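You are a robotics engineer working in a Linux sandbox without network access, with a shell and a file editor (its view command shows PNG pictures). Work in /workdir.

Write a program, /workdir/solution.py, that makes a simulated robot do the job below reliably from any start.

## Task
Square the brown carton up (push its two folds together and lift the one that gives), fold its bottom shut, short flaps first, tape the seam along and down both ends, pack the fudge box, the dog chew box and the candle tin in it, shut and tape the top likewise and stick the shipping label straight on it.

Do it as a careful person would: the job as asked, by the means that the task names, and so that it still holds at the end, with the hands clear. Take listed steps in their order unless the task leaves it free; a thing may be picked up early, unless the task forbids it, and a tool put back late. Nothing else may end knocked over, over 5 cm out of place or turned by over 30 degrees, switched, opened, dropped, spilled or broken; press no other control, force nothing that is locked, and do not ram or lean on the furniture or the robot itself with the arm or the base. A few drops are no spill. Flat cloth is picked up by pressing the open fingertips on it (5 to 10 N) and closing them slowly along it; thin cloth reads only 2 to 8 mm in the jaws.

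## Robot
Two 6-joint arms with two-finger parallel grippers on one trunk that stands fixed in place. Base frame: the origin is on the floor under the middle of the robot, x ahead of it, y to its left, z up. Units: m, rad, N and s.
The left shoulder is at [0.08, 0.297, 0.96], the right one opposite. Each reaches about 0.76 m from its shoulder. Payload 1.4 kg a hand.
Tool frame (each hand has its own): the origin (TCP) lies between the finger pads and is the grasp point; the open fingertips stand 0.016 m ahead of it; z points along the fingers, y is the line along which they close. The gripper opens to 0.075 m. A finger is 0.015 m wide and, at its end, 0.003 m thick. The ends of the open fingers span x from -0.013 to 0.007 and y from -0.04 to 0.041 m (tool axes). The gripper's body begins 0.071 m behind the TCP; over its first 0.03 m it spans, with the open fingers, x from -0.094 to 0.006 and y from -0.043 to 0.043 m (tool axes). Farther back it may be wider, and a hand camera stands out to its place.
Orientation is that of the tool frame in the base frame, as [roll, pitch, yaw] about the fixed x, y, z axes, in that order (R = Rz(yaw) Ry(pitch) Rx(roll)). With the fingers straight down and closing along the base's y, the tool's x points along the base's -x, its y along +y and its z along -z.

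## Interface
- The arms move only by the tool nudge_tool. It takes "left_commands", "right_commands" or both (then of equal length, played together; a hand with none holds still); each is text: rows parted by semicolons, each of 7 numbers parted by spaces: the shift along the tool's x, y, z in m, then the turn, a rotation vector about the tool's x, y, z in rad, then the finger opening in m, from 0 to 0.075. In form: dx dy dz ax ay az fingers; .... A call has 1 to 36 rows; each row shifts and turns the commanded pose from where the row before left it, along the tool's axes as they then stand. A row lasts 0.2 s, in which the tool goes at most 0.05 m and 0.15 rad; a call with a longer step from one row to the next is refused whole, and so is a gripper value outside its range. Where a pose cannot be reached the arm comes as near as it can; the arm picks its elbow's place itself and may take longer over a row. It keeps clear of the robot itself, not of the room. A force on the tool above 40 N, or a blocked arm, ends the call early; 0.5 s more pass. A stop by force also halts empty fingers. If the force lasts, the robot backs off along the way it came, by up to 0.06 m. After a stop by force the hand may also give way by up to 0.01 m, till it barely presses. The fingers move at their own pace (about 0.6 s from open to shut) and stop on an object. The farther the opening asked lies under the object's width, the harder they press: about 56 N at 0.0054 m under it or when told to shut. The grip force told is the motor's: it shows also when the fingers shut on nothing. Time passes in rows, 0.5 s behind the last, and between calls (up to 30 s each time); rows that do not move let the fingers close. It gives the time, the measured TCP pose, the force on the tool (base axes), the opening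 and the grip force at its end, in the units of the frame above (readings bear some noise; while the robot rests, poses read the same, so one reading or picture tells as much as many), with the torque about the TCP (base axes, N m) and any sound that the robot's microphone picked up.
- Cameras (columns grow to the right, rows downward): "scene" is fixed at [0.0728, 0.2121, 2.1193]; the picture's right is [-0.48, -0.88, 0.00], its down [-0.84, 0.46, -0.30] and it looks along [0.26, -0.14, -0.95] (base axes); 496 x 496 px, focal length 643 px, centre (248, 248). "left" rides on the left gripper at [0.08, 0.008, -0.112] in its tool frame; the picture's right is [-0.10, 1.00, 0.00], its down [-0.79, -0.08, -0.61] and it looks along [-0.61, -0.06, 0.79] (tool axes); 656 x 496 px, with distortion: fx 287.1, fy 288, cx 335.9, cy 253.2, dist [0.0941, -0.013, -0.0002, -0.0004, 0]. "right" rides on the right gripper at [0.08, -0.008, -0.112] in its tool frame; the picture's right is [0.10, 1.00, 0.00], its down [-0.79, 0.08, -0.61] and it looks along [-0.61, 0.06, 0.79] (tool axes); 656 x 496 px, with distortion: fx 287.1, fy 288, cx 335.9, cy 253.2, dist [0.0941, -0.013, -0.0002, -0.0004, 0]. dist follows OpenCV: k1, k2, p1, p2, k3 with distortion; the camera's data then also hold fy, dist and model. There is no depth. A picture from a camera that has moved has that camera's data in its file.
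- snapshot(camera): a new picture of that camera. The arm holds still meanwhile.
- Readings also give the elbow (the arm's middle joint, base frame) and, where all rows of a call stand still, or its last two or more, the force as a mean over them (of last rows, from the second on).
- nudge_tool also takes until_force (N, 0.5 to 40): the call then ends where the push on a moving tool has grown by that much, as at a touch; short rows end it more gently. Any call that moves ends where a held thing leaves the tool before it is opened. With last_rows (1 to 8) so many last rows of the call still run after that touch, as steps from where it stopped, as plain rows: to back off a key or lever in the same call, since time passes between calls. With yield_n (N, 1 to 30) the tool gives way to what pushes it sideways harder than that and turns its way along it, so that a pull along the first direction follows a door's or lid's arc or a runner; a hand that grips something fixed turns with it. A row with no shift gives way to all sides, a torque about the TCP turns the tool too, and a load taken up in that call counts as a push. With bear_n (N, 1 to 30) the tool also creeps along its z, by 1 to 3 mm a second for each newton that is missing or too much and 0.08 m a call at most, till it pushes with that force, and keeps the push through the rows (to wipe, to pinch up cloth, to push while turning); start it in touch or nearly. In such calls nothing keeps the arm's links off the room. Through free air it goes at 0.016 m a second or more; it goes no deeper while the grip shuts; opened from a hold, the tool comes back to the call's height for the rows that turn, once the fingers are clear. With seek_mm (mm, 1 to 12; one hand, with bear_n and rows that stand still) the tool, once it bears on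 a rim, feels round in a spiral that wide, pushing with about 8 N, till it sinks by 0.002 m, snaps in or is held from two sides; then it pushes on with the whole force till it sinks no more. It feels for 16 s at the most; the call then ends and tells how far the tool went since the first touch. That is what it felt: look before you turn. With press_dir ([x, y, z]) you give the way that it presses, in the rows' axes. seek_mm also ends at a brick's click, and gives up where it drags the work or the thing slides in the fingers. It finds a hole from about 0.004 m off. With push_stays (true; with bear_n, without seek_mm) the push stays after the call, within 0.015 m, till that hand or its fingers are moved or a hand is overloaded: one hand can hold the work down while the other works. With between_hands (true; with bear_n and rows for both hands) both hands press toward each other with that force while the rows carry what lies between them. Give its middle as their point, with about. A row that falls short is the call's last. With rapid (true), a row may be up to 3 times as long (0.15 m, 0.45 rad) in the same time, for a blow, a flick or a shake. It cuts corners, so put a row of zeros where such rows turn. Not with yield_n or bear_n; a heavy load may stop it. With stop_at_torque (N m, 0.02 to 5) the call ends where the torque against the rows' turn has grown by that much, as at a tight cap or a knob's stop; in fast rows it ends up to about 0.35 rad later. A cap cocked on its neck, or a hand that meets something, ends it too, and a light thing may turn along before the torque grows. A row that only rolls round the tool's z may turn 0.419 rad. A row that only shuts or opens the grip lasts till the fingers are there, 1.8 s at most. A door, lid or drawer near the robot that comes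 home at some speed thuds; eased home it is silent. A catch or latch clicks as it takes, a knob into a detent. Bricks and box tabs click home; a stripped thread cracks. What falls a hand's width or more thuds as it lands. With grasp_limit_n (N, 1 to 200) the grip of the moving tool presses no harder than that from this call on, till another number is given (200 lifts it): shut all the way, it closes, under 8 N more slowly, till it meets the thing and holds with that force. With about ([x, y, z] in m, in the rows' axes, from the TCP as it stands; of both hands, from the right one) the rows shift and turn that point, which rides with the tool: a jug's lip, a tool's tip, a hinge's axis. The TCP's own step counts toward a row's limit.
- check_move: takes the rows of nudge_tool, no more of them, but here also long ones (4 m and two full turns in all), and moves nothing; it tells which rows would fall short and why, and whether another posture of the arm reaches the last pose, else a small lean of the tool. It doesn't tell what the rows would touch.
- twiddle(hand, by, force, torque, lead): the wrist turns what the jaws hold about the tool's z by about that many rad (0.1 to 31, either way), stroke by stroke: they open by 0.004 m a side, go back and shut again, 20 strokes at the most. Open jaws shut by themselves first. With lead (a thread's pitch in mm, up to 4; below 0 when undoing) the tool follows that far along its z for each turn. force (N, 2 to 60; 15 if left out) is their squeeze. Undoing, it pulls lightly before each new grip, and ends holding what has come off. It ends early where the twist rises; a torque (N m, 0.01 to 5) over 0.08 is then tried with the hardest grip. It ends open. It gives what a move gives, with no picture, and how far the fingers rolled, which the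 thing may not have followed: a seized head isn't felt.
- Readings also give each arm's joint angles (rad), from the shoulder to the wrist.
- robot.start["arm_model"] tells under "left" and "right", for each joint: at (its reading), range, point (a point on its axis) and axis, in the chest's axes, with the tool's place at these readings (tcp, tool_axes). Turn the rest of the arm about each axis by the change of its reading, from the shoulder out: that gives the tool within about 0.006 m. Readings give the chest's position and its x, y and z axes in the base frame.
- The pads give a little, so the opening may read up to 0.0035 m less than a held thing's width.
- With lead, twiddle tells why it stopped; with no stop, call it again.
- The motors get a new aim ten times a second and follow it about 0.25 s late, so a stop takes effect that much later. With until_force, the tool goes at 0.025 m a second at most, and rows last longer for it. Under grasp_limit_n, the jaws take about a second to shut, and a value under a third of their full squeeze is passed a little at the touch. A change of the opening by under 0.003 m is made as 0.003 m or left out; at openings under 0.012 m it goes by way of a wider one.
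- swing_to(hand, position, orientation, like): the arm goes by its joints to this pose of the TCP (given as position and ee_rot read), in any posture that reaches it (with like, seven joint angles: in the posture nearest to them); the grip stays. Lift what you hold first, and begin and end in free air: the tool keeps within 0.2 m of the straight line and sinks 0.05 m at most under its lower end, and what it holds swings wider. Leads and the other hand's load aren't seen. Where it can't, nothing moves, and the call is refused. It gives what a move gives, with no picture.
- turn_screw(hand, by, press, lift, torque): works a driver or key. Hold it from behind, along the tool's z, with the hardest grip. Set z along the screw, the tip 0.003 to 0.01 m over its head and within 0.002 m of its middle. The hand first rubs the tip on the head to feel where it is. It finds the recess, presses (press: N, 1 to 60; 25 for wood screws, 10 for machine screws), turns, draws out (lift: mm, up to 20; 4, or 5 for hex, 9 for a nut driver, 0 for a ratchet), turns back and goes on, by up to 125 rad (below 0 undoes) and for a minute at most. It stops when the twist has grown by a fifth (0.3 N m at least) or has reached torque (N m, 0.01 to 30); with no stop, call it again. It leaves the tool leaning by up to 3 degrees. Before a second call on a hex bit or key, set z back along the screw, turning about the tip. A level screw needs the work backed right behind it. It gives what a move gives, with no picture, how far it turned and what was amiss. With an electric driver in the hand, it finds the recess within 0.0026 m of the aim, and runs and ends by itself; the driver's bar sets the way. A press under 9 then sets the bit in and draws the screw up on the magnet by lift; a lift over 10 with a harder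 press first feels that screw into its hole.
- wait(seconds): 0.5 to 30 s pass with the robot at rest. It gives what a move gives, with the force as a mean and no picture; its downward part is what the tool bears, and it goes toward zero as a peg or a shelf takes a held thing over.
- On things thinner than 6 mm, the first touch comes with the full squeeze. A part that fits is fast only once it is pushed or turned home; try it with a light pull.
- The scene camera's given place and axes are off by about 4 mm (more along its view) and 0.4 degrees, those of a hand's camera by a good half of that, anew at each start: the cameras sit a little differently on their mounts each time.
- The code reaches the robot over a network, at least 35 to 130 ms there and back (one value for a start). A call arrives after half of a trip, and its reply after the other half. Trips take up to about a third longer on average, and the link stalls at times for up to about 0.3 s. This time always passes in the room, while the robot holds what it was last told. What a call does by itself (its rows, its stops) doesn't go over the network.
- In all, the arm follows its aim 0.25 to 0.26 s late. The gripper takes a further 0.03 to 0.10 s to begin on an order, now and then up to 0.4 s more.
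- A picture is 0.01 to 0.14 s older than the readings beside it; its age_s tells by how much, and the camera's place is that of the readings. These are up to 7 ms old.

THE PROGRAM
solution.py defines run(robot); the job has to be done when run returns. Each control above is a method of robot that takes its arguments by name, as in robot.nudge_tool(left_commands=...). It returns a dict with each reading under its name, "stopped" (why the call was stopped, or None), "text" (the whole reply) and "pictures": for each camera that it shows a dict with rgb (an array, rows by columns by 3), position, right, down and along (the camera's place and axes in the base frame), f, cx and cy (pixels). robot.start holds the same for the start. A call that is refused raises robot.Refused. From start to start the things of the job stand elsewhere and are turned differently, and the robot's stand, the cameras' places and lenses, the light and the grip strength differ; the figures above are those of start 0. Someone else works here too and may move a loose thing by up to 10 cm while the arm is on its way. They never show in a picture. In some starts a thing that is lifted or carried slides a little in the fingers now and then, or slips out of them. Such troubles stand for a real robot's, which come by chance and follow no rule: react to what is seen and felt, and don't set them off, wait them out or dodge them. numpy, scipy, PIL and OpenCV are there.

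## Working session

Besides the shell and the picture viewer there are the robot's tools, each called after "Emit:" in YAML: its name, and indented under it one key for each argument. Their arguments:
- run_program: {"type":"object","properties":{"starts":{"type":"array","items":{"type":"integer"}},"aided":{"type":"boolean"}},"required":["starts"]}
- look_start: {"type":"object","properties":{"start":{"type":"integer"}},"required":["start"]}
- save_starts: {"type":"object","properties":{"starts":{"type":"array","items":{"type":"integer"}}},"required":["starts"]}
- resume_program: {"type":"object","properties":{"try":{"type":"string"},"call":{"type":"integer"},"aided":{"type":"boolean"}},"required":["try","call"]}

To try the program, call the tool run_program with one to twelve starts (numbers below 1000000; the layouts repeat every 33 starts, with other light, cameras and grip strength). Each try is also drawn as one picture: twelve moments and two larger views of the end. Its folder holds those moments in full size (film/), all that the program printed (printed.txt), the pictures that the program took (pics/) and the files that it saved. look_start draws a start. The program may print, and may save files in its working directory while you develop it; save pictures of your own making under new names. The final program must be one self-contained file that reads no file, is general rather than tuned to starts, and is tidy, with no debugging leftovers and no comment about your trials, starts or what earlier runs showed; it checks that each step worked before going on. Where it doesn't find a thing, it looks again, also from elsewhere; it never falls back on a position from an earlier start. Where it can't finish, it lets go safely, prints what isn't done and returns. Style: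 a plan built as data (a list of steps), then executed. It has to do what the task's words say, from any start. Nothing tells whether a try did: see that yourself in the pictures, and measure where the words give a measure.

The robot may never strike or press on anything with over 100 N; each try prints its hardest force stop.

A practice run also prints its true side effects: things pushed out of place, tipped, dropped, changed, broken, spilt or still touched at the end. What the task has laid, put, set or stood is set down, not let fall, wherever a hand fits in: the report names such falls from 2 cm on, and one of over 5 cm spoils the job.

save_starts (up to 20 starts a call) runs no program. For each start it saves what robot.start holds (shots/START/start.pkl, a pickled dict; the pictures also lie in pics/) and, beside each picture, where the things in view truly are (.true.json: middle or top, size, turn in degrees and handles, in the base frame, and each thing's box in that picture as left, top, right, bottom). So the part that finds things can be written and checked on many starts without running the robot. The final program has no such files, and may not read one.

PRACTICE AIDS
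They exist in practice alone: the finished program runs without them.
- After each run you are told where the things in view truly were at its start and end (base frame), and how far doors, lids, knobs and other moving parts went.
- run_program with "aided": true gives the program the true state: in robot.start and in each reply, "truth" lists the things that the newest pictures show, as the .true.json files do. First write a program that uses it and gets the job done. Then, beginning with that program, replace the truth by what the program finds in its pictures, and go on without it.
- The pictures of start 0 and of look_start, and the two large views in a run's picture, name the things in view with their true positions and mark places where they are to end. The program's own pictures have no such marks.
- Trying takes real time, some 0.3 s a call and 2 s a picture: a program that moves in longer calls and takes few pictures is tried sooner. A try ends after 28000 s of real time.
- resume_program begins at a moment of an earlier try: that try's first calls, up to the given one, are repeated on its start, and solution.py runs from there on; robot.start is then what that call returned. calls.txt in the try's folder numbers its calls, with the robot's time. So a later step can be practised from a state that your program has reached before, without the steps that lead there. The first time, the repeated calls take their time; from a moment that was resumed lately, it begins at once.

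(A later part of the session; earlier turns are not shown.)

```bash
cd /workdir; wc -l src/*; ls dev; ls -d runs/* 2>/dev/null | tail -5; ls
```

```text
  218 src/a_kin.py
  111 src/b_rig.py
  325 src/c_see.py
  166 src/d_bench.py
  266 src/e_carton.py
  217 src/f_goods.py
  185 src/g_tape.py
   47 src/h_plan.py
 1535 total
_main.py
build.sh
dbg.py
e1.py
e10.py
e11.py
e12.py
e13.py
e14.py
e15.py
e16.py
e17.py
e18.py
e2.py
e3.py
e4.py
e5.py
e6.py
e7.py
e8.py
e9.py
geo.py
go.sh
kin.py
last.sh
lib.py
log.txt
mk.sh
mock.py
mont.py
p1.py
p1_053.py
rig.py
summ.py
t0.py
t1.py
t10.py
t11.py
t12.py
t13.py
t14.py
t15.py
t15lib.py
t16.py
t17.py
t18.py
t2.py
t20.py
t21.py
t22.py
t23.py
t24.py
t25.py
t26.py
t27.py
t28.py
t29.py
t3.py
t30.py
t31.py
t32.py
t33.py
t34.py
t35.py
t36.py
t37.py
t38.py
t39.py
t4.py
t40.py
t41.py
t42.py
t43.py
t5.py
t6.py
t7.py
t8.py
t9.py
vis0.py
wrap.py
runs/080_start3
runs/080_start7
runs/081_start11
runs/082_start11
runs/083_start11
L
__pycache__
dev
pics
runs
shots
solution.py
src
start0
v
```

```bash
cd /workdir; cat src/a_kin.py src/b_rig.py
```

```text
"""Sets up a flat carton, packs three goods in it, tapes it shut and labels it.

The cameras and arms are first calibrated on the flat carton. After that every step looks at
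its work, does it and checks the result. Lengths are in metres, angles in degrees (joints: rad).
"""
import copy
import itertools
from collections import namedtuple

import cv2
import numpy as np
from scipy.optimize import least_squares, nnls
from scipy.spatial.transform import Rotation

HANDS = ("left", "right")
SIDE = {"left": 1, "right": -1}
X, Y, UP = np.eye(3)
BOARD = 0.748


class Trouble(Exception):
    """A step did not go as it should."""


# ---------------------------------------------------------------- geometry

def cos(angle):
    return np.cos(np.radians(angle))


def sin(angle):
    return np.sin(np.radians(angle))


def wrap(angle, period=360):
    return (angle + period / 2) % period - period / 2


def unit(v):
    return np.asarray(v, float) / np.linalg.norm(v)


def level(heading):
    return np.array([cos(heading), sin(heading), 0.0])


def heading_of(v):
    return np.degrees(np.arctan2(v[1], v[0]))


def dipped(direction, pitch):
    return direction * cos(pitch) - UP * sin(pitch)


def rot(axis, angle):
    x, y, z = unit(axis)
    K = np.array([[0, -z, y], [z, 0, -x], [-y, x, 0]])
    return np.eye(3) + sin(angle) * K + (1 - cos(angle)) * K @ K


def rotvec(R):
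    return cv2.Rodrigues(np.ascontiguousarray(R))[0].ravel() if np.trace(R) < 2.999 else \
        np.array([R[2, 1] - R[1, 2], R[0, 2] - R[2, 0], R[1, 0] - R[0, 1]]) / 2


def pose(p, R=np.eye(3)):
    T = np.eye(4)
    T[:3, :3], T[:3, 3] = R, p
    return T


def twist(d):
    return pose(d[:3], cv2.Rodrigues(np.array(d[3:], float))[0])


def untwist(T):
    return np.r_[T[:3, 3], rotvec(T[:3, :3])]


def inverse(T):
    return pose(-T[:3, 3] @ T[:3, :3], T[:3, :3].T)


def carried(T, points):
    return np.asarray(points) @ T[:3, :3].T + T[:3, 3]


def shifted(T, d):
    return pose(T[:3, 3] + d, T[:3, :3])


def between(A, B, share):
    d = untwist(inverse(A) @ B)
    return A @ twist(d * share)


def gap(A, B):
    d = untwist(inverse(A) @ B)
    return np.linalg.norm(d[:3]), np.degrees(np.linalg.norm(d[3:]))


def axes(z, x=None, y=None):
    """A tool orientation from the fingers' direction and a hint for its x or its y axis."""
    z = unit(z)
    x = unit(np.cross(np.cross(z, x) if y is None else y, z))
    return np.column_stack([x, np.cross(z, x), z])


def tip(point, z, x=None, y=None):
    """The tool pose that has the fingertips at this point and the fingers along z."""
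    return pose(point - 0.016 * unit(z), axes(z, x, y))


def aim(eye, target, side=-UP):
    """The tool pose whose camera at eye sees the target above the fingers."""
    R = axes(target - eye, x=side) @ rot(Y, 14)
    return pose(eye - R @ [0.08, 0, -0.112], R)


def box(xs, ys, zs):
    return np.array(list(itertools.product(xs, ys, zs)), float)


def drum(x, y, radius, zs):
    return np.array([[x + radius * cos(a), y + radius * sin(a), z] for a in range(0, 360, 18) for z in zs])


def apart(A, B, enough=0.05):
    """The distance between two convex pieces, or `enough` if it is more."""
    if np.maximum(A.min(0) - B.max(0), B.min(0) - A.max(0)).max() > enough:
        return enough
    sums = np.repeat(np.eye(2), [len(A), len(B)], axis=1)
    return min(nnls(np.vstack([np.vstack([A - A[0], A[0] - B]).T, 30 * sums]), [0, 0, 0, 30, 30], maxiter=999)[1], enough)


def room(pieces, others):
    return min((apart(A, B) for A in pieces for B in others), default=0.05)


# ---------------------------------------------------------------- arms

JOINTS = [0, 1, 3, 4, 5, 6]
STIFFNESS = np.array([80, 80, 80, 20, 10, 10.0])
SEEDS = [np.array([0, 0.7, 1.6, 0.4, 1.57, roll]) for roll in (0, -1.4, 1.4)]


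class Arm:
    """The kinematics of one arm."""

    def __init__(self, start, hand):
        model, chest = start["arm_model"][hand], np.array(start["chest position"])
        self.zero = np.array(model["at"])[JOINTS]
        self.low, self.high = np.array(model["range"])[JOINTS].T
        self.points = np.array(model["point"])[JOINTS] + chest
        self.axes = np.array([unit(model["axis"][j]) for j in JOINTS])
        self.tool = pose(model["tcp"] + chest, Rotation.from_matrix(np.transpose(model["tool_axes"])).as_matrix())

    def corrected(self, offsets, base):
        """The same arm with its joints' readings off by offsets and its base displaced."""
        arm = copy.copy(self)
        B = pose(self.points[0]) @ twist(base) @ pose(-self.points[0])
        arm.zero, arm.tool = self.zero - offsets, B @ self.tool
        arm.points, arm.axes = carried(B, self.points), self.axes @ B[:3, :3].T
        return arm

    def chain(self, q):
        """The tool's pose, and a point on each joint's axis and its direction."""
        R, t, points, directions = np.eye(3), np.zeros(3), [], []
        for p, axis, angle in zip(self.points, self.axes, q - self.zero):
            points.append(R @ p + t)
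            directions.append(R @ axis)
            R = R @ cv2.Rodrigues(axis * angle)[0]
            t = points[-1] - R @ p
        return pose(t, R) @ self.tool, np.array(points), np.array(directions)

    def fk(self, q):
        return self.chain(q)[0]

    def jacobian(self, q):
        T, points, directions = self.chain(q)
        return T, np.vstack([np.cross(directions, T[:3, 3] - points).T, directions.T])

    def ik(self, T, q, margin=0.0, lever=0.25):
        """Joint angles for a pose and their miss; lever weighs a radian against a metre."""
        low, high = self.low + margin, self.high - margin
        q, weight = np.clip(q, low, high), np.repeat([1, lever], 3)
        for _ in range(50):
            F, J = self.jacobian(q)
            error = np.r_[T[:3, 3] - F[:3, 3], rotvec(T[:3, :3] @ F[:3, :3].T)] * weight
            if np.linalg.norm(error) < 5e-5:
                break
            J = J * weight[:, None]
            for _ in range(2):
                dq = np.linalg.solve(J.T @ J + 2e-5 * np.eye(6), J.T @ error)
                J[:, ((q <= low) & (dq < 0)) | ((q >= high) & (dq > 0))] = 0
            if np.abs(dq).max() < 1e-4:
                break
            q = np.clip(q + dq * min(1, 0.4 / np.abs(dq).max()), low, high)
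        return q, np.linalg.norm(error)

    def solve(self, T):
        """The best joint angles for a pose, wherever the arm is now, and their miss."""
        found = []
        for seed in SEEDS:
            found.append(self.ik(T, seed))
            if found[-1][1] < 3e-4:
                break
        return min(found, key=lambda f: f[1])

    def nearest(self, T, q):
        """Joint angles for the pose if it is in reach, else for its place with the tool leaning."""
        q, miss = self.ik(T, q, margin=0.02)
        return q if miss < 3e-4 else self.ik(T, q, margin=0.02, lever=0.02)[0]

    def ease(self, *poses):
        """The least room (rad) that the joints have in these poses; below zero out of reach."""
        solved = [self.solve(T) for T in poses]
        return min(min((q - self.low).min(), (self.high - q).min()) - 20 * miss for q, miss in solved)
from a_kin import *

OPEN = 0.075


class Rig:
    """Moves the hands along paths of true poses, in spite of the errors in the robot's readings."""

    def __init__(self, robot):
        self.robot, self.reply = robot, robot.start
        self.model = {h: Arm(robot.start, h) for h in HANDS}
        self.arm = dict(self.model)
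        self.opening = {h: OPEN for h in HANDS}
        self.goal, self.sent = {}, {}
        self.restart(*HANDS)

    def restart(self, *hands):
        """Lets the next moves begin where the hands are, not where they were told to be."""
        for h in hands:
            self.sent[h], self.goal[h] = self.reading(h), self.joints(h)

    def reading(self, hand):
        turn = Rotation.from_euler("xyz", self.reply[hand + "_ee_rot"])
        return pose(self.reply[hand + "_position"], turn.as_matrix())

    def joints(self, hand):
        return self.model[hand].ik(self.reading(hand), np.array(self.reply[hand + "_joint angles"])[JOINTS])[0]

    def at(self, hand):
        """Where the hand is."""
        return self.arm[hand].fk(self.joints(hand))

    def aimed(self, hand):
        """Where the hand was last told to be."""
        return self.arm[hand].fk(self.goal[hand])

    def width(self, hand):
        return self.reply[hand + "_width"]

    def braced(self, hand, T, *loads):
        """The pose to aim for so that the soft arm rests at T under these (point, force) loads."""
        arm = self.arm[hand]
        q = arm.nearest(T, arm.solve(T)[0])
        T, J = arm.jacobian(q)
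        wrench = sum(np.r_[force, np.cross(point - T[:3, 3], force)] for point, force in loads)
        return arm.fk(q - J.T @ wrench / STIFFNESS)

    def pushing(self, hand, T, force):
        """The pose to aim for so that the fingertips push at T with this force."""
        return self.braced(hand, T, (carried(T, 0.016 * UP), -force))

    def trace(self, paths, step, turn):
        """Joint angles, row by row, that take the hands through their paths in step."""
        rows = {h: [self.goal[h]] for h in paths}
        last = {h: self.aimed(h) for h in paths}
        for poses in zip(*paths.values()):
            gaps = [gap(last[h], T) for h, T in zip(paths, poses)]
            count = int(max(max(d / step, a / turn) for d, a in gaps)) + 1
            for h, T, (_, angle) in zip(paths, poses, gaps):
                arm, first = self.arm[h], rows[h][-1]
                final = arm.solve(T)[0] if angle > 40 else None
                for share in np.arange(1, count + 1) / count:
                    P, seed = between(last[h], T, share), rows[h][-1]
                    if final is not None:
                        seed = first + share * (final - first)
                        P[:3, :3] = (T if share == 1 else arm.fk(seed))[:3, :3]
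                    rows[h].append(arm.nearest(P, seed))
                last[h] = T
        fine = {h: [] for h in paths}
        for k in range(1, len(rows[h])):
            gaps = [gap(self.model[h].fk(rows[h][k - 1]), self.model[h].fk(rows[h][k])) for h in paths]
            swing = max(np.abs(rows[h][k] - rows[h][k - 1]).max() for h in paths)
            count = int(max(swing / 0.3, *[max(d / 0.047, a / 8.1) for d, a in gaps])) + 1
            for h in paths:
                fine[h] += list(np.linspace(rows[h][k - 1], rows[h][k], count + 1)[1:])
        return fine

    def move(self, step=0.04, turn=7.8, jaws=None, rest=0, grasp_limit=None, **paths):
        """Takes each named hand through a pose or a list of poses; jaws sets their openings."""
        self.opening.update(jaws or {})
        rows = self.trace({h: p if isinstance(p, list) else [p] for h, p in paths.items()}, step, turn)
        rows = {h: np.array(r + r[-1:] * rest) for h, r in rows.items()}
        total = len(next(iter(rows.values())))
        for part in np.array_split(np.arange(total), (total + 35) // 36):
            call = {"grasp_limit_n": grasp_limit} if grasp_limit else {}
            for h in rows:
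                poses = [self.sent[h]] + [self.model[h].fk(q) for q in rows[h][part]]
                steps = [(*untwist(inverse(A) @ B), self.opening[h]) for A, B in zip(poses, poses[1:])]
                call[h + "_commands"] = ";".join(" ".join("%.6f" % v for v in row) for row in steps)
                self.sent[h], self.goal[h] = poses[-1], rows[h][part[-1]]
            self.reply = self.robot.nudge_tool(**call)
            why = self.reply["stopped"] or next((v for k, v in self.reply.items() if "out of reach" in k), None)
            if why:
                self.restart(*rows)
                raise Trouble("a move was cut short: %s" % why)

    def grip(self, grasp_limit=None, **jaws):
        self.move(jaws=jaws, grasp_limit=grasp_limit, **{h: self.aimed(h) for h in jaws})

    def settle(self, hand, T):
        """Corrects the hand's sag at T; gives a function that corrects poses near it alike."""
        now, aimed = self.at(hand), self.aimed(hand)
        shift, turn = aimed[:3, 3] - now[:3, 3], aimed[:3, :3] @ now[:3, :3].T

        def corrected(P):
            return pose(P[:3, 3] + shift, turn @ P[:3, :3])
        self.move(rest=1, **{hand: corrected(T)})
        return corrected

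    def wait(self, seconds):
        self.reply = self.robot.wait(seconds=seconds)
```

```bash
cd /workdir; cat src/c_see.py
```

```text
from b_rig import *


# ---------------------------------------------------------------- pictures

TINTS = {"tan": (0.19, 0.29, 0.12, 2.6), "pink": (0.42, -0.12, 0.16, 2.0), "yellow": (0.15, 0.85, 0.15, 1.7),
         "teal": (-0.40, 0.02, 0.14, 2.0), "red": (0.85, 0.07, 0.2, 2.0)}
FINGER = np.array([[0.002, 0, 0.017], [-0.004, 0.002, 0.017], [0.002, 0.016, -0.058],
                   [-0.06, 0, -0.06], [-0.06, 0.016, -0.07]])
PALM = box((-0.094, 0.006), (-0.043, 0.043), (-0.101, -0.071))
CAMERA = box((0.0, 0.096), (-0.016, 0.016), (-0.128, -0.1))


def hand_pieces(T, width):
    """The fingers, the gripper's body and its camera as convex pieces."""
    fingers = [(FINGER + Y * width / 2) * [1, side, 1] for side in (1, -1)]
    return [carried(T, piece) for piece in fingers + [PALM, CAMERA]]


def link_pieces(arm, q):
    """The arm from the shoulder to the gripper as convex pieces."""
    T, points, _ = arm.chain(q)
    ends = [*points[1:], carried(T, [-0.044, 0, -0.11])]
    ball = np.vstack([0.034 * box(*[(-1, 1)] * 3), 0.055 * np.eye(3), -0.055 * np.eye(3)])
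    return [np.vstack([a + ball, b + ball]) for a, b in zip(ends, ends[1:])]


class View:
    """A picture freed of lens distortion, kept as lightness and two colour ratios."""

    def __init__(self, picture, grey=None):
        R = np.column_stack([picture["right"], picture["down"], picture["along"]])
        self.place = pose(picture["position"], Rotation.from_matrix(R).as_matrix())
        self.K = np.array([[picture["f"], 0, picture["cx"] - 0.5],
                           [0, picture.get("fy", picture["f"]), picture["cy"] - 0.5], [0, 0, 1]])
        dist = np.array(picture.get("dist", np.zeros(5)))
        rgb = cv2.undistort(cv2.GaussianBlur(picture["rgb"].astype(np.float32), (0, 0), 0.6), self.K, dist)
        self.free = (cv2.undistort(np.ones(rgb.shape[:2], np.float32), self.K, dist) > 0.99).astype(np.uint8)
        self.glare = rgb[..., 0] > 243
        r, g, b = np.log(rgb + 10).transpose(2, 0, 1)
        self.light, tint = (r + g + b) / 3, np.dstack([r - g, g - b])
        if grey is None:
            grey, bright = np.array([0, 0.06]), tint[(self.light > 4.5) & (self.light < 5.45)]
            for radius in (0.15, 0.08, 0.05):
                grey = np.median(bright[np.linalg.norm(bright - grey, axis=1) < radius], axis=0)
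        self.grey, self.tint, self.maps = grey, tint - grey.astype(np.float32), {}

    def project(self, points):
        Q = (points - self.place[:3, 3]) @ self.place[:3, :3] @ self.K.T
        return np.clip(Q[..., :2] / np.maximum(Q[..., 2:], 0.01), -4000, 4000)

    def cover(self, pieces):
        """The pixels that these convex pieces cover."""
        mask = np.zeros_like(self.free)
        for piece in pieces:
            cv2.fillConvexPoly(mask, cv2.convexHull((self.project(piece) * 8).astype(np.int32)), 1, shift=3)
        return mask

    def without(self, pieces, before=None):
        """The same view with these pieces left out, or those of them that are nearer than a point."""
        eye, view = self.place[:3, 3], copy.copy(self)
        depth = np.inf if before is None else np.linalg.norm(before - eye)
        pieces = [p for p in pieces
                  if ((p - eye) @ self.place[:3, 2]).min() > 0.015 and np.linalg.norm(p.mean(0) - eye) < depth]
        view.free = self.free & (1 - cv2.dilate(self.cover(pieces), np.ones((9, 9), np.uint8)))
        return view

    def like(self, colour):
        """From 1 where a pixel has this colour to -1 where it has not."""
        if colour not in self.maps:
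            if colour == "grey":
                score = -self.like("tan")
            elif colour == "brown":
                smooth = cv2.GaussianBlur(self.tint, (0, 0), 0.9)
                unlike_wood = np.maximum(smooth @ np.float32([59, -32]), 12 * smooth[..., 1] - 5)
                glaring = np.where(self.glare, 16 * smooth[..., 1] - 1.5, -1)
                score = np.maximum(np.minimum(self.like("tan"), unlike_wood), glaring)
            elif colour == "white":
                score = np.minimum((self.light - np.percentile(self.light, 99.8) + 0.2) * 6,
                                   (0.22 - np.linalg.norm(self.tint, axis=2)) * 10)
            else:
                a, b, leeway, most = TINTS[colour]
                size = np.hypot(a, b)
                share = self.tint @ np.float32([a, b]) / size ** 2
                off = np.abs(self.tint @ np.float32([-b, a])) / size
                score = np.minimum(np.minimum(2 * share - 1, 2 * (most - share)), 3 * (1 - off / leeway))
            self.maps[colour] = np.clip(score, -1, 1).astype(np.float32)
        return self.maps[colour]

    def read(self, image, pixels):
        return cv2.remap(image, pixels.astype(np.float32), None, cv2.INTER_LINEAR)

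    def share(self, colour, points):
        """How many of these points are in sight, and which share of them has the colour."""
        pixels = self.project(points)[None]
        seen = self.read(self.free, pixels) > 0
        return seen.sum(), (self.read(self.like(colour), pixels)[seen] > 0).sum() / max(seen.sum(), 1)


# ---------------------------------------------------------------- fitting shapes to pictures
# A shape maps its parameters (x, y, heading and more) to convex pieces, listed by their colour.

def scan(views, shape, height, band, centre, reach, headings):
    """The place and heading at which the shape's outline from above best fits the views."""
    cell = 0.004
    extent = max(np.abs(p[:, :2]).max() for pieces in shape([0, 0, 45]).values() for p in pieces) * 1.42 + band
    half, span = int(extent / cell), int(reach / cell)
    line = np.arange(-half - span, half + span + 1) * cell
    grid = np.dstack([*np.meshgrid(centre[0] + line, centre[1] + line), np.full((len(line),) * 2, BOARD + height)])
    pixels = [v.project(grid) for v in views]
    maps = {c: sum(v.read(v.like(c) * v.free, p) for v, p in zip(views, pixels)) for c in shape([0, 0, 0])}
    disc = cv2.getStructuringElement(cv2.MORPH_ELLIPSE, (2 * int(band / cell) + 1,) * 2)
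    found = []
    for heading in headings:
        score = 0
        for colour, pieces in shape([0, 0, heading]).items():
            mask = np.zeros((2 * half + 1,) * 2, np.float32)
            for piece in pieces:
                cv2.fillConvexPoly(mask, cv2.convexHull(np.round(piece[:, :2] / cell + half).astype(np.int32)), 1)
            inner, outer = mask - cv2.erode(mask, disc), cv2.dilate(mask, disc) - mask
            score = score + cv2.matchTemplate(maps[colour], inner / inner.sum() - outer / outer.sum(), cv2.TM_CCORR)
        _, best, _, (i, j) = cv2.minMaxLoc(score)
        found.append((best, centre[0] + (i - span) * cell, centre[1] + (j - span) * cell, heading))
    return np.array(max(found)[1:])


def climb(views, shape, x, steps):
    """Varies the parameters by these steps, and then finer ones, till the shape covers its colours best."""
    maps = [{c: v.like(c) * v.free for c in shape(x)} for v in views]

    def score(x):
        return sum(np.sum(m[c], where=v.cover(pieces).view(bool))
                   for c, pieces in shape(x).items() for v, m in zip(views, maps))
    best = score(x)
    for scale in (1, 0.5, 0.25, 0.125):
        for _ in range(12):
            start = x
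            for d in np.diag(steps)[np.nonzero(steps)] * scale:
                best, x = max([(best, x), (score(x + d), x + d), (score(x - d), x - d)], key=lambda s: s[0])
            if x is start:
                break
    return x


def edges(view, colour, pieces, reach):
    """Points along the pieces' silhouette with their normals, and how far out the colour really ends."""
    pixels, rows, first = view.project(np.vstack(pieces)), [], 0
    for piece in pieces:
        hull = first + cv2.convexHull(pixels[first:first + len(piece)].astype(np.float32), returnPoints=False).ravel()
        for a, b in zip(hull, np.roll(hull, -1)):
            count = int(np.linalg.norm(pixels[b] - pixels[a]) / 4) + 1
            rows += [(a, b, (k + 0.5) / count) for k in range(count)]
        first += len(piece)
    a, b, k = np.array(rows).T
    mix = np.zeros((len(rows), len(pixels)))
    mix[np.arange(len(rows)), a.astype(int)] += 1 - k
    mix[np.arange(len(rows)), b.astype(int)] += k
    along = pixels[b.astype(int)] - pixels[a.astype(int)]
    normal = along[:, ::-1] * [1, -1] / (np.linalg.norm(along, axis=1, keepdims=True) + 1e-9)
    offsets = np.arange(-reach - 2, reach + 2.1, 0.5)
    line = (mix @ pixels)[:, None] + normal[:, None] * offsets[:, None]
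    beyond = view.read(view.cover(pieces), (mix @ pixels + 2.5 * normal)[None])[0] == 0
    free = view.read(view.free, line) > 0
    profile = view.read(view.like(colour), line)
    windows = np.lib.stride_tricks.sliding_window_view(profile, 10, axis=1)
    contrast = windows[..., 0] - windows[..., 9]
    where = offsets[:-9] + 0.5 * ((windows.sum(-1) - 10 * windows[..., 9]) / np.maximum(contrast, 0.1) - 0.5)
    contrast = contrast * (free[:, :-9] & free[:, 9:] & (windows[..., 4] > 0) & (windows[..., 5] <= 0))
    pick = np.arange(len(rows)), np.argmax(np.minimum(contrast, 1) * np.exp(-(offsets[4:-5] / reach) ** 2), axis=1)
    keep = beyond & free[:, len(offsets) // 2]
    return mix[keep], normal[keep], where[pick][keep], (contrast[pick] > 0.8)[keep]


Fit = namedtuple("Fit", "x information support")


def refine(views, shape, x, spread, reaches=(10, 6, 4, 3, 3), mean=None):
    """Draws the shape's silhouette onto the colour edges; spread is how far each parameter may stray."""
    mean, spread = x if mean is None else mean, np.array(spread, float)
    for reach in reaches:
        shapes = [shape(x + d) for d in np.vstack([0 * spread, np.diag(spread) * 1e-3])]
        J, offsets, hits = [], [], []
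        for view, colour in itertools.product(views, shapes[0]):
            mix, normal, offset, hit = edges(view, colour, shapes[0][colour], reach)
            pixels = np.array([view.project(np.vstack(s[colour])) for s in shapes])
            J.append(((mix @ (pixels[1:] - pixels[0])) * normal).sum(-1).T * 1e3)
            offsets.append(offset * hit)
            hits.append(hit)
        J, offsets, hits = np.vstack(J), np.concatenate(offsets), np.concatenate(hits)
        step = np.zeros(len(x))
        for _ in range(5):
            weight = 0.3 * hits / (1 + ((offsets - J @ step) / (0.35 * reach)) ** 2) ** 2
            H = J.T @ (J * weight[:, None])
            step = np.linalg.solve(H + np.eye(len(x)), J.T @ (weight * offsets) - (x - mean) / spread)
        x = x + step * spread
    support = np.sum(hits & (np.abs(offsets - J @ step) < 1.5)) / max(len(hits), 20)
    return Fit(x, H / np.outer(spread, spread), support)


def doubt(fit):
    """How unsure the fit's place on the board is."""
    return np.sqrt(np.trace(np.linalg.inv(fit.information + 1e-3 * np.eye(len(fit.x)))[:2, :2]))


# ---------------------------------------------------------------- the things

def frame(x, height=0.0):
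    return pose([x[0], x[1], BOARD + height], rot(UP, x[2]))


def rigid(**parts):
    """The shape of a thing that only shifts and turns on the board."""
    return lambda x: {colour: [carried(frame(x), p) for p in pieces] for colour, pieces in parts.items()}


def sheet(y0, y1, half, z0, z1):
    return np.array([[-half, y0, z0], [half, y0, z0], [-half, y1, z1], [half, y1, z1]])


def flap_axes(outward, angle):
    """The directions along and out of a flap that is folded inward by this angle from upright."""
    return UP * cos(angle) - outward * sin(angle), outward * cos(angle) + UP * sin(angle)


# The carton's own y runs along its seams to the left. Its fourth parameter is the angle between its walls.
HALF_WIDTH, HALF_LENGTH, FLAP = 0.0875, 0.1225, 0.085
INVERTED, UPRIGHT = 0.187, 0.1045
PACKING_BOARD = rigid(grey=[box((-0.1853, 0.1853), (-0.46, 0.46), (-0.008, 0))])
FLAT = rigid(brown=[sheet(0.2023, 0.035, 0.1337, 0.007, 0.0125), sheet(0.035, -0.2033, 0.1372, 0.0125, 0.0125),
                    sheet(0.2023, -0.032, 0.1363, 0.002, 0.002), sheet(-0.038, -0.2033, 0.1325, 0.002, 0.008),
                    sheet(0.2055, -0.206, 0.05, 0.006, 0.011)])


def lying(x):
    """The squared carton on its side."""
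    under = sheet(-HALF_LENGTH, HALF_LENGTH, 0.136, 0, 0)
    return rigid(brown=[np.vstack([under, under + 2 * HALF_WIDTH * np.array([0, -cos(x[3]), sin(x[3])])])])(x)


class Standing(namedtuple("Standing", "hinge")):
    """The carton on end; x[4:] are the angles of the left, near, right and far flaps."""

    def __call__(self, x):
        across, along = HALF_WIDTH * np.array([sin(x[3]), -cos(x[3]), 0]), HALF_LENGTH * Y
        foot = np.array([along + across, along - across, -along - across, across - along])
        rim = foot + UP * self.hinge
        flaps = [np.array([p, q] * 2) + np.outer([0, 0, FLAP, FLAP], flap_axes(unit(np.cross(q - p, UP)), angle)[0])
                 for p, q, angle in zip(rim, np.roll(rim, -1, axis=0), x[4:])]
        return rigid(brown=[np.vstack([foot, rim + UP * 0.001])] + flaps)(x)


FUDGE, CHEWS, TIN, GUN, LABEL = "fudge box", "dog chew box", "candle tin", "tape gun", "shipping label"
Thing = namedtuple("Thing", "colour pieces level headings body")
FUDGE_BODY = [box((-0.055, 0.055), (-0.026, 0.026), (0, 0.036))]
CHEWS_BODY = [box((-0.05, 0.05), (-0.0275, 0.0275), (0, 0.04))]
HANDLE = box((-0.152, -0.024), (-0.026, -0.008), (0.014, 0.044))
LABEL_FACE = box((-0.057, 0.057), (-0.038, 0.038), [0.075])
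THINGS = {
    FUDGE: Thing("pink", FUDGE_BODY, 0.022, range(0, 180, 10), FUDGE_BODY),
    CHEWS: Thing("yellow", CHEWS_BODY, 0.024, range(0, 180, 10), CHEWS_BODY),
    TIN: Thing("teal", [drum(0, 0, 0.023, [0.04])], 0.04, [0], [drum(0, 0, 0.0275, (0, 0.04))]),
    GUN: Thing("red", [HANDLE, drum(0.037, 0.01, 0.0345, [0.053])], 0.044, range(0, 360, 8),
               [HANDLE, drum(0.037, 0.01, 0.055, (0, 0.055)), box((0.06, 0.154), (-0.063, 0.0), (0, 0.058))]),
    LABEL: Thing("white", [LABEL_FACE], 0.075, range(-40, 41, 8),
                 [LABEL_FACE, box((-0.034, 0.085), (-0.06, 0.06), (0, 0.075))])}


def body(name, x):
    return [carried(frame(x), piece) for piece in THINGS[name].body]


# ---------------------------------------------------------------- calibration

ARM_SPREAD = np.r_[0.02, 0.015, 0.015, 0.05, 0.05, 0.05, [0.008] * 3, [0.009] * 3, 0.002, 0.002, 0.005, [0.004] * 3]
SCENE_SPREAD = np.array([0.004, 0.004, 0.012, 0.007, 0.007, 0.007])
Sighting = namedtuple("Sighting", "camera place joints fit")


def resect(view, carton, board, turn):
    """Fits the camera's displacement and the board's place to a view of the flat carton."""
    def shape(x, with_board=True):
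        T = view.place @ inverse(twist(x[:6])) @ inverse(view.place)
        parts = {**FLAT(carton), **(PACKING_BOARD(x[6:]) if with_board else {})}
        return {colour: [carried(T, p) for p in pieces] for colour, pieces in parts.items()}
    start, spread = np.r_[np.zeros(6), board], [0.02] * 3 + [0.1] * 3 + [0.004, 0.004, 0.5]
    x = climb([view], lambda x: shape(x, False), start, np.r_[0, 0, 0, [turn] * 3, 0, 0, 0])
    x = refine([view], lambda x: shape(x, False), x, spread, (16, 12, 8, 5), start).x
    return refine([view], shape, x, spread, (8, 5, 3, 3), start)


class Calibration:
    """The errors of the arms' readings and of the cameras' mounts, as found from sightings of the flat carton."""

    def __init__(self, model):
        self.model, self.arm = model, dict(model)
        self.mount = {camera: np.eye(4) for camera in (*HANDS, "scene")}

    def place(self, camera, given, joints):
        """Where a camera truly is."""
        if camera != "scene":
            given = self.arm[camera].fk(joints) @ inverse(self.model[camera].fk(joints)) @ given
        return given @ self.mount[camera]

    def solve(self, sightings, carton, board):
        """Gives the true places of the carton and the board, and how badly each sighting fits."""
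        spread = np.r_[ARM_SPREAD, ARM_SPREAD, SCENE_SPREAD, 0.03, 0.03, 3, 0.01, 0.01, 1]
        floor = np.diag(np.r_[[0.0005] * 3, [0.001] * 3, 0.0005, 0.0005, 0.05] ** 2)
        roots = []
        for s in sightings:
            values, vectors = np.linalg.eigh(s.fit.information @ np.linalg.inv(np.eye(9) + floor @ s.fit.information))
            roots.append(np.sqrt(np.maximum(values, 0))[:, None] * vectors.T)

        def errors(z):
            p = z * spread
            for hand, a in zip(HANDS, (p[:18], p[18:36])):
                self.arm[hand], self.mount[hand] = self.model[hand].corrected(a[:6], a[6:12]), twist(a[12:])
            self.mount["scene"] = twist(p[36:42])
            back = frame(carton) @ inverse(frame(carton + p[42:45]))
            seen = [untwist(inverse(s.place) @ back @ self.place(s.camera, s.place, s.joints)) for s in sightings]
            return np.array([root @ (np.r_[d, board + p[45:]] - s.fit.x) for root, d, s in zip(roots, seen, sightings)])
        z = least_squares(lambda z: np.r_[errors(z).ravel(), z], np.zeros(len(spread)),
                          loss="soft_l1", f_scale=2.5, max_nfev=25).x
        misfit, p = np.linalg.norm(errors(z), axis=1), z * spread
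        B = frame(carton + p[42:45]) @ inverse(frame(carton)) @ frame(board + p[45:])
        return carton + p[42:45], np.r_[B[:2, 3], heading_of(B[:3, 0])], misfit
```

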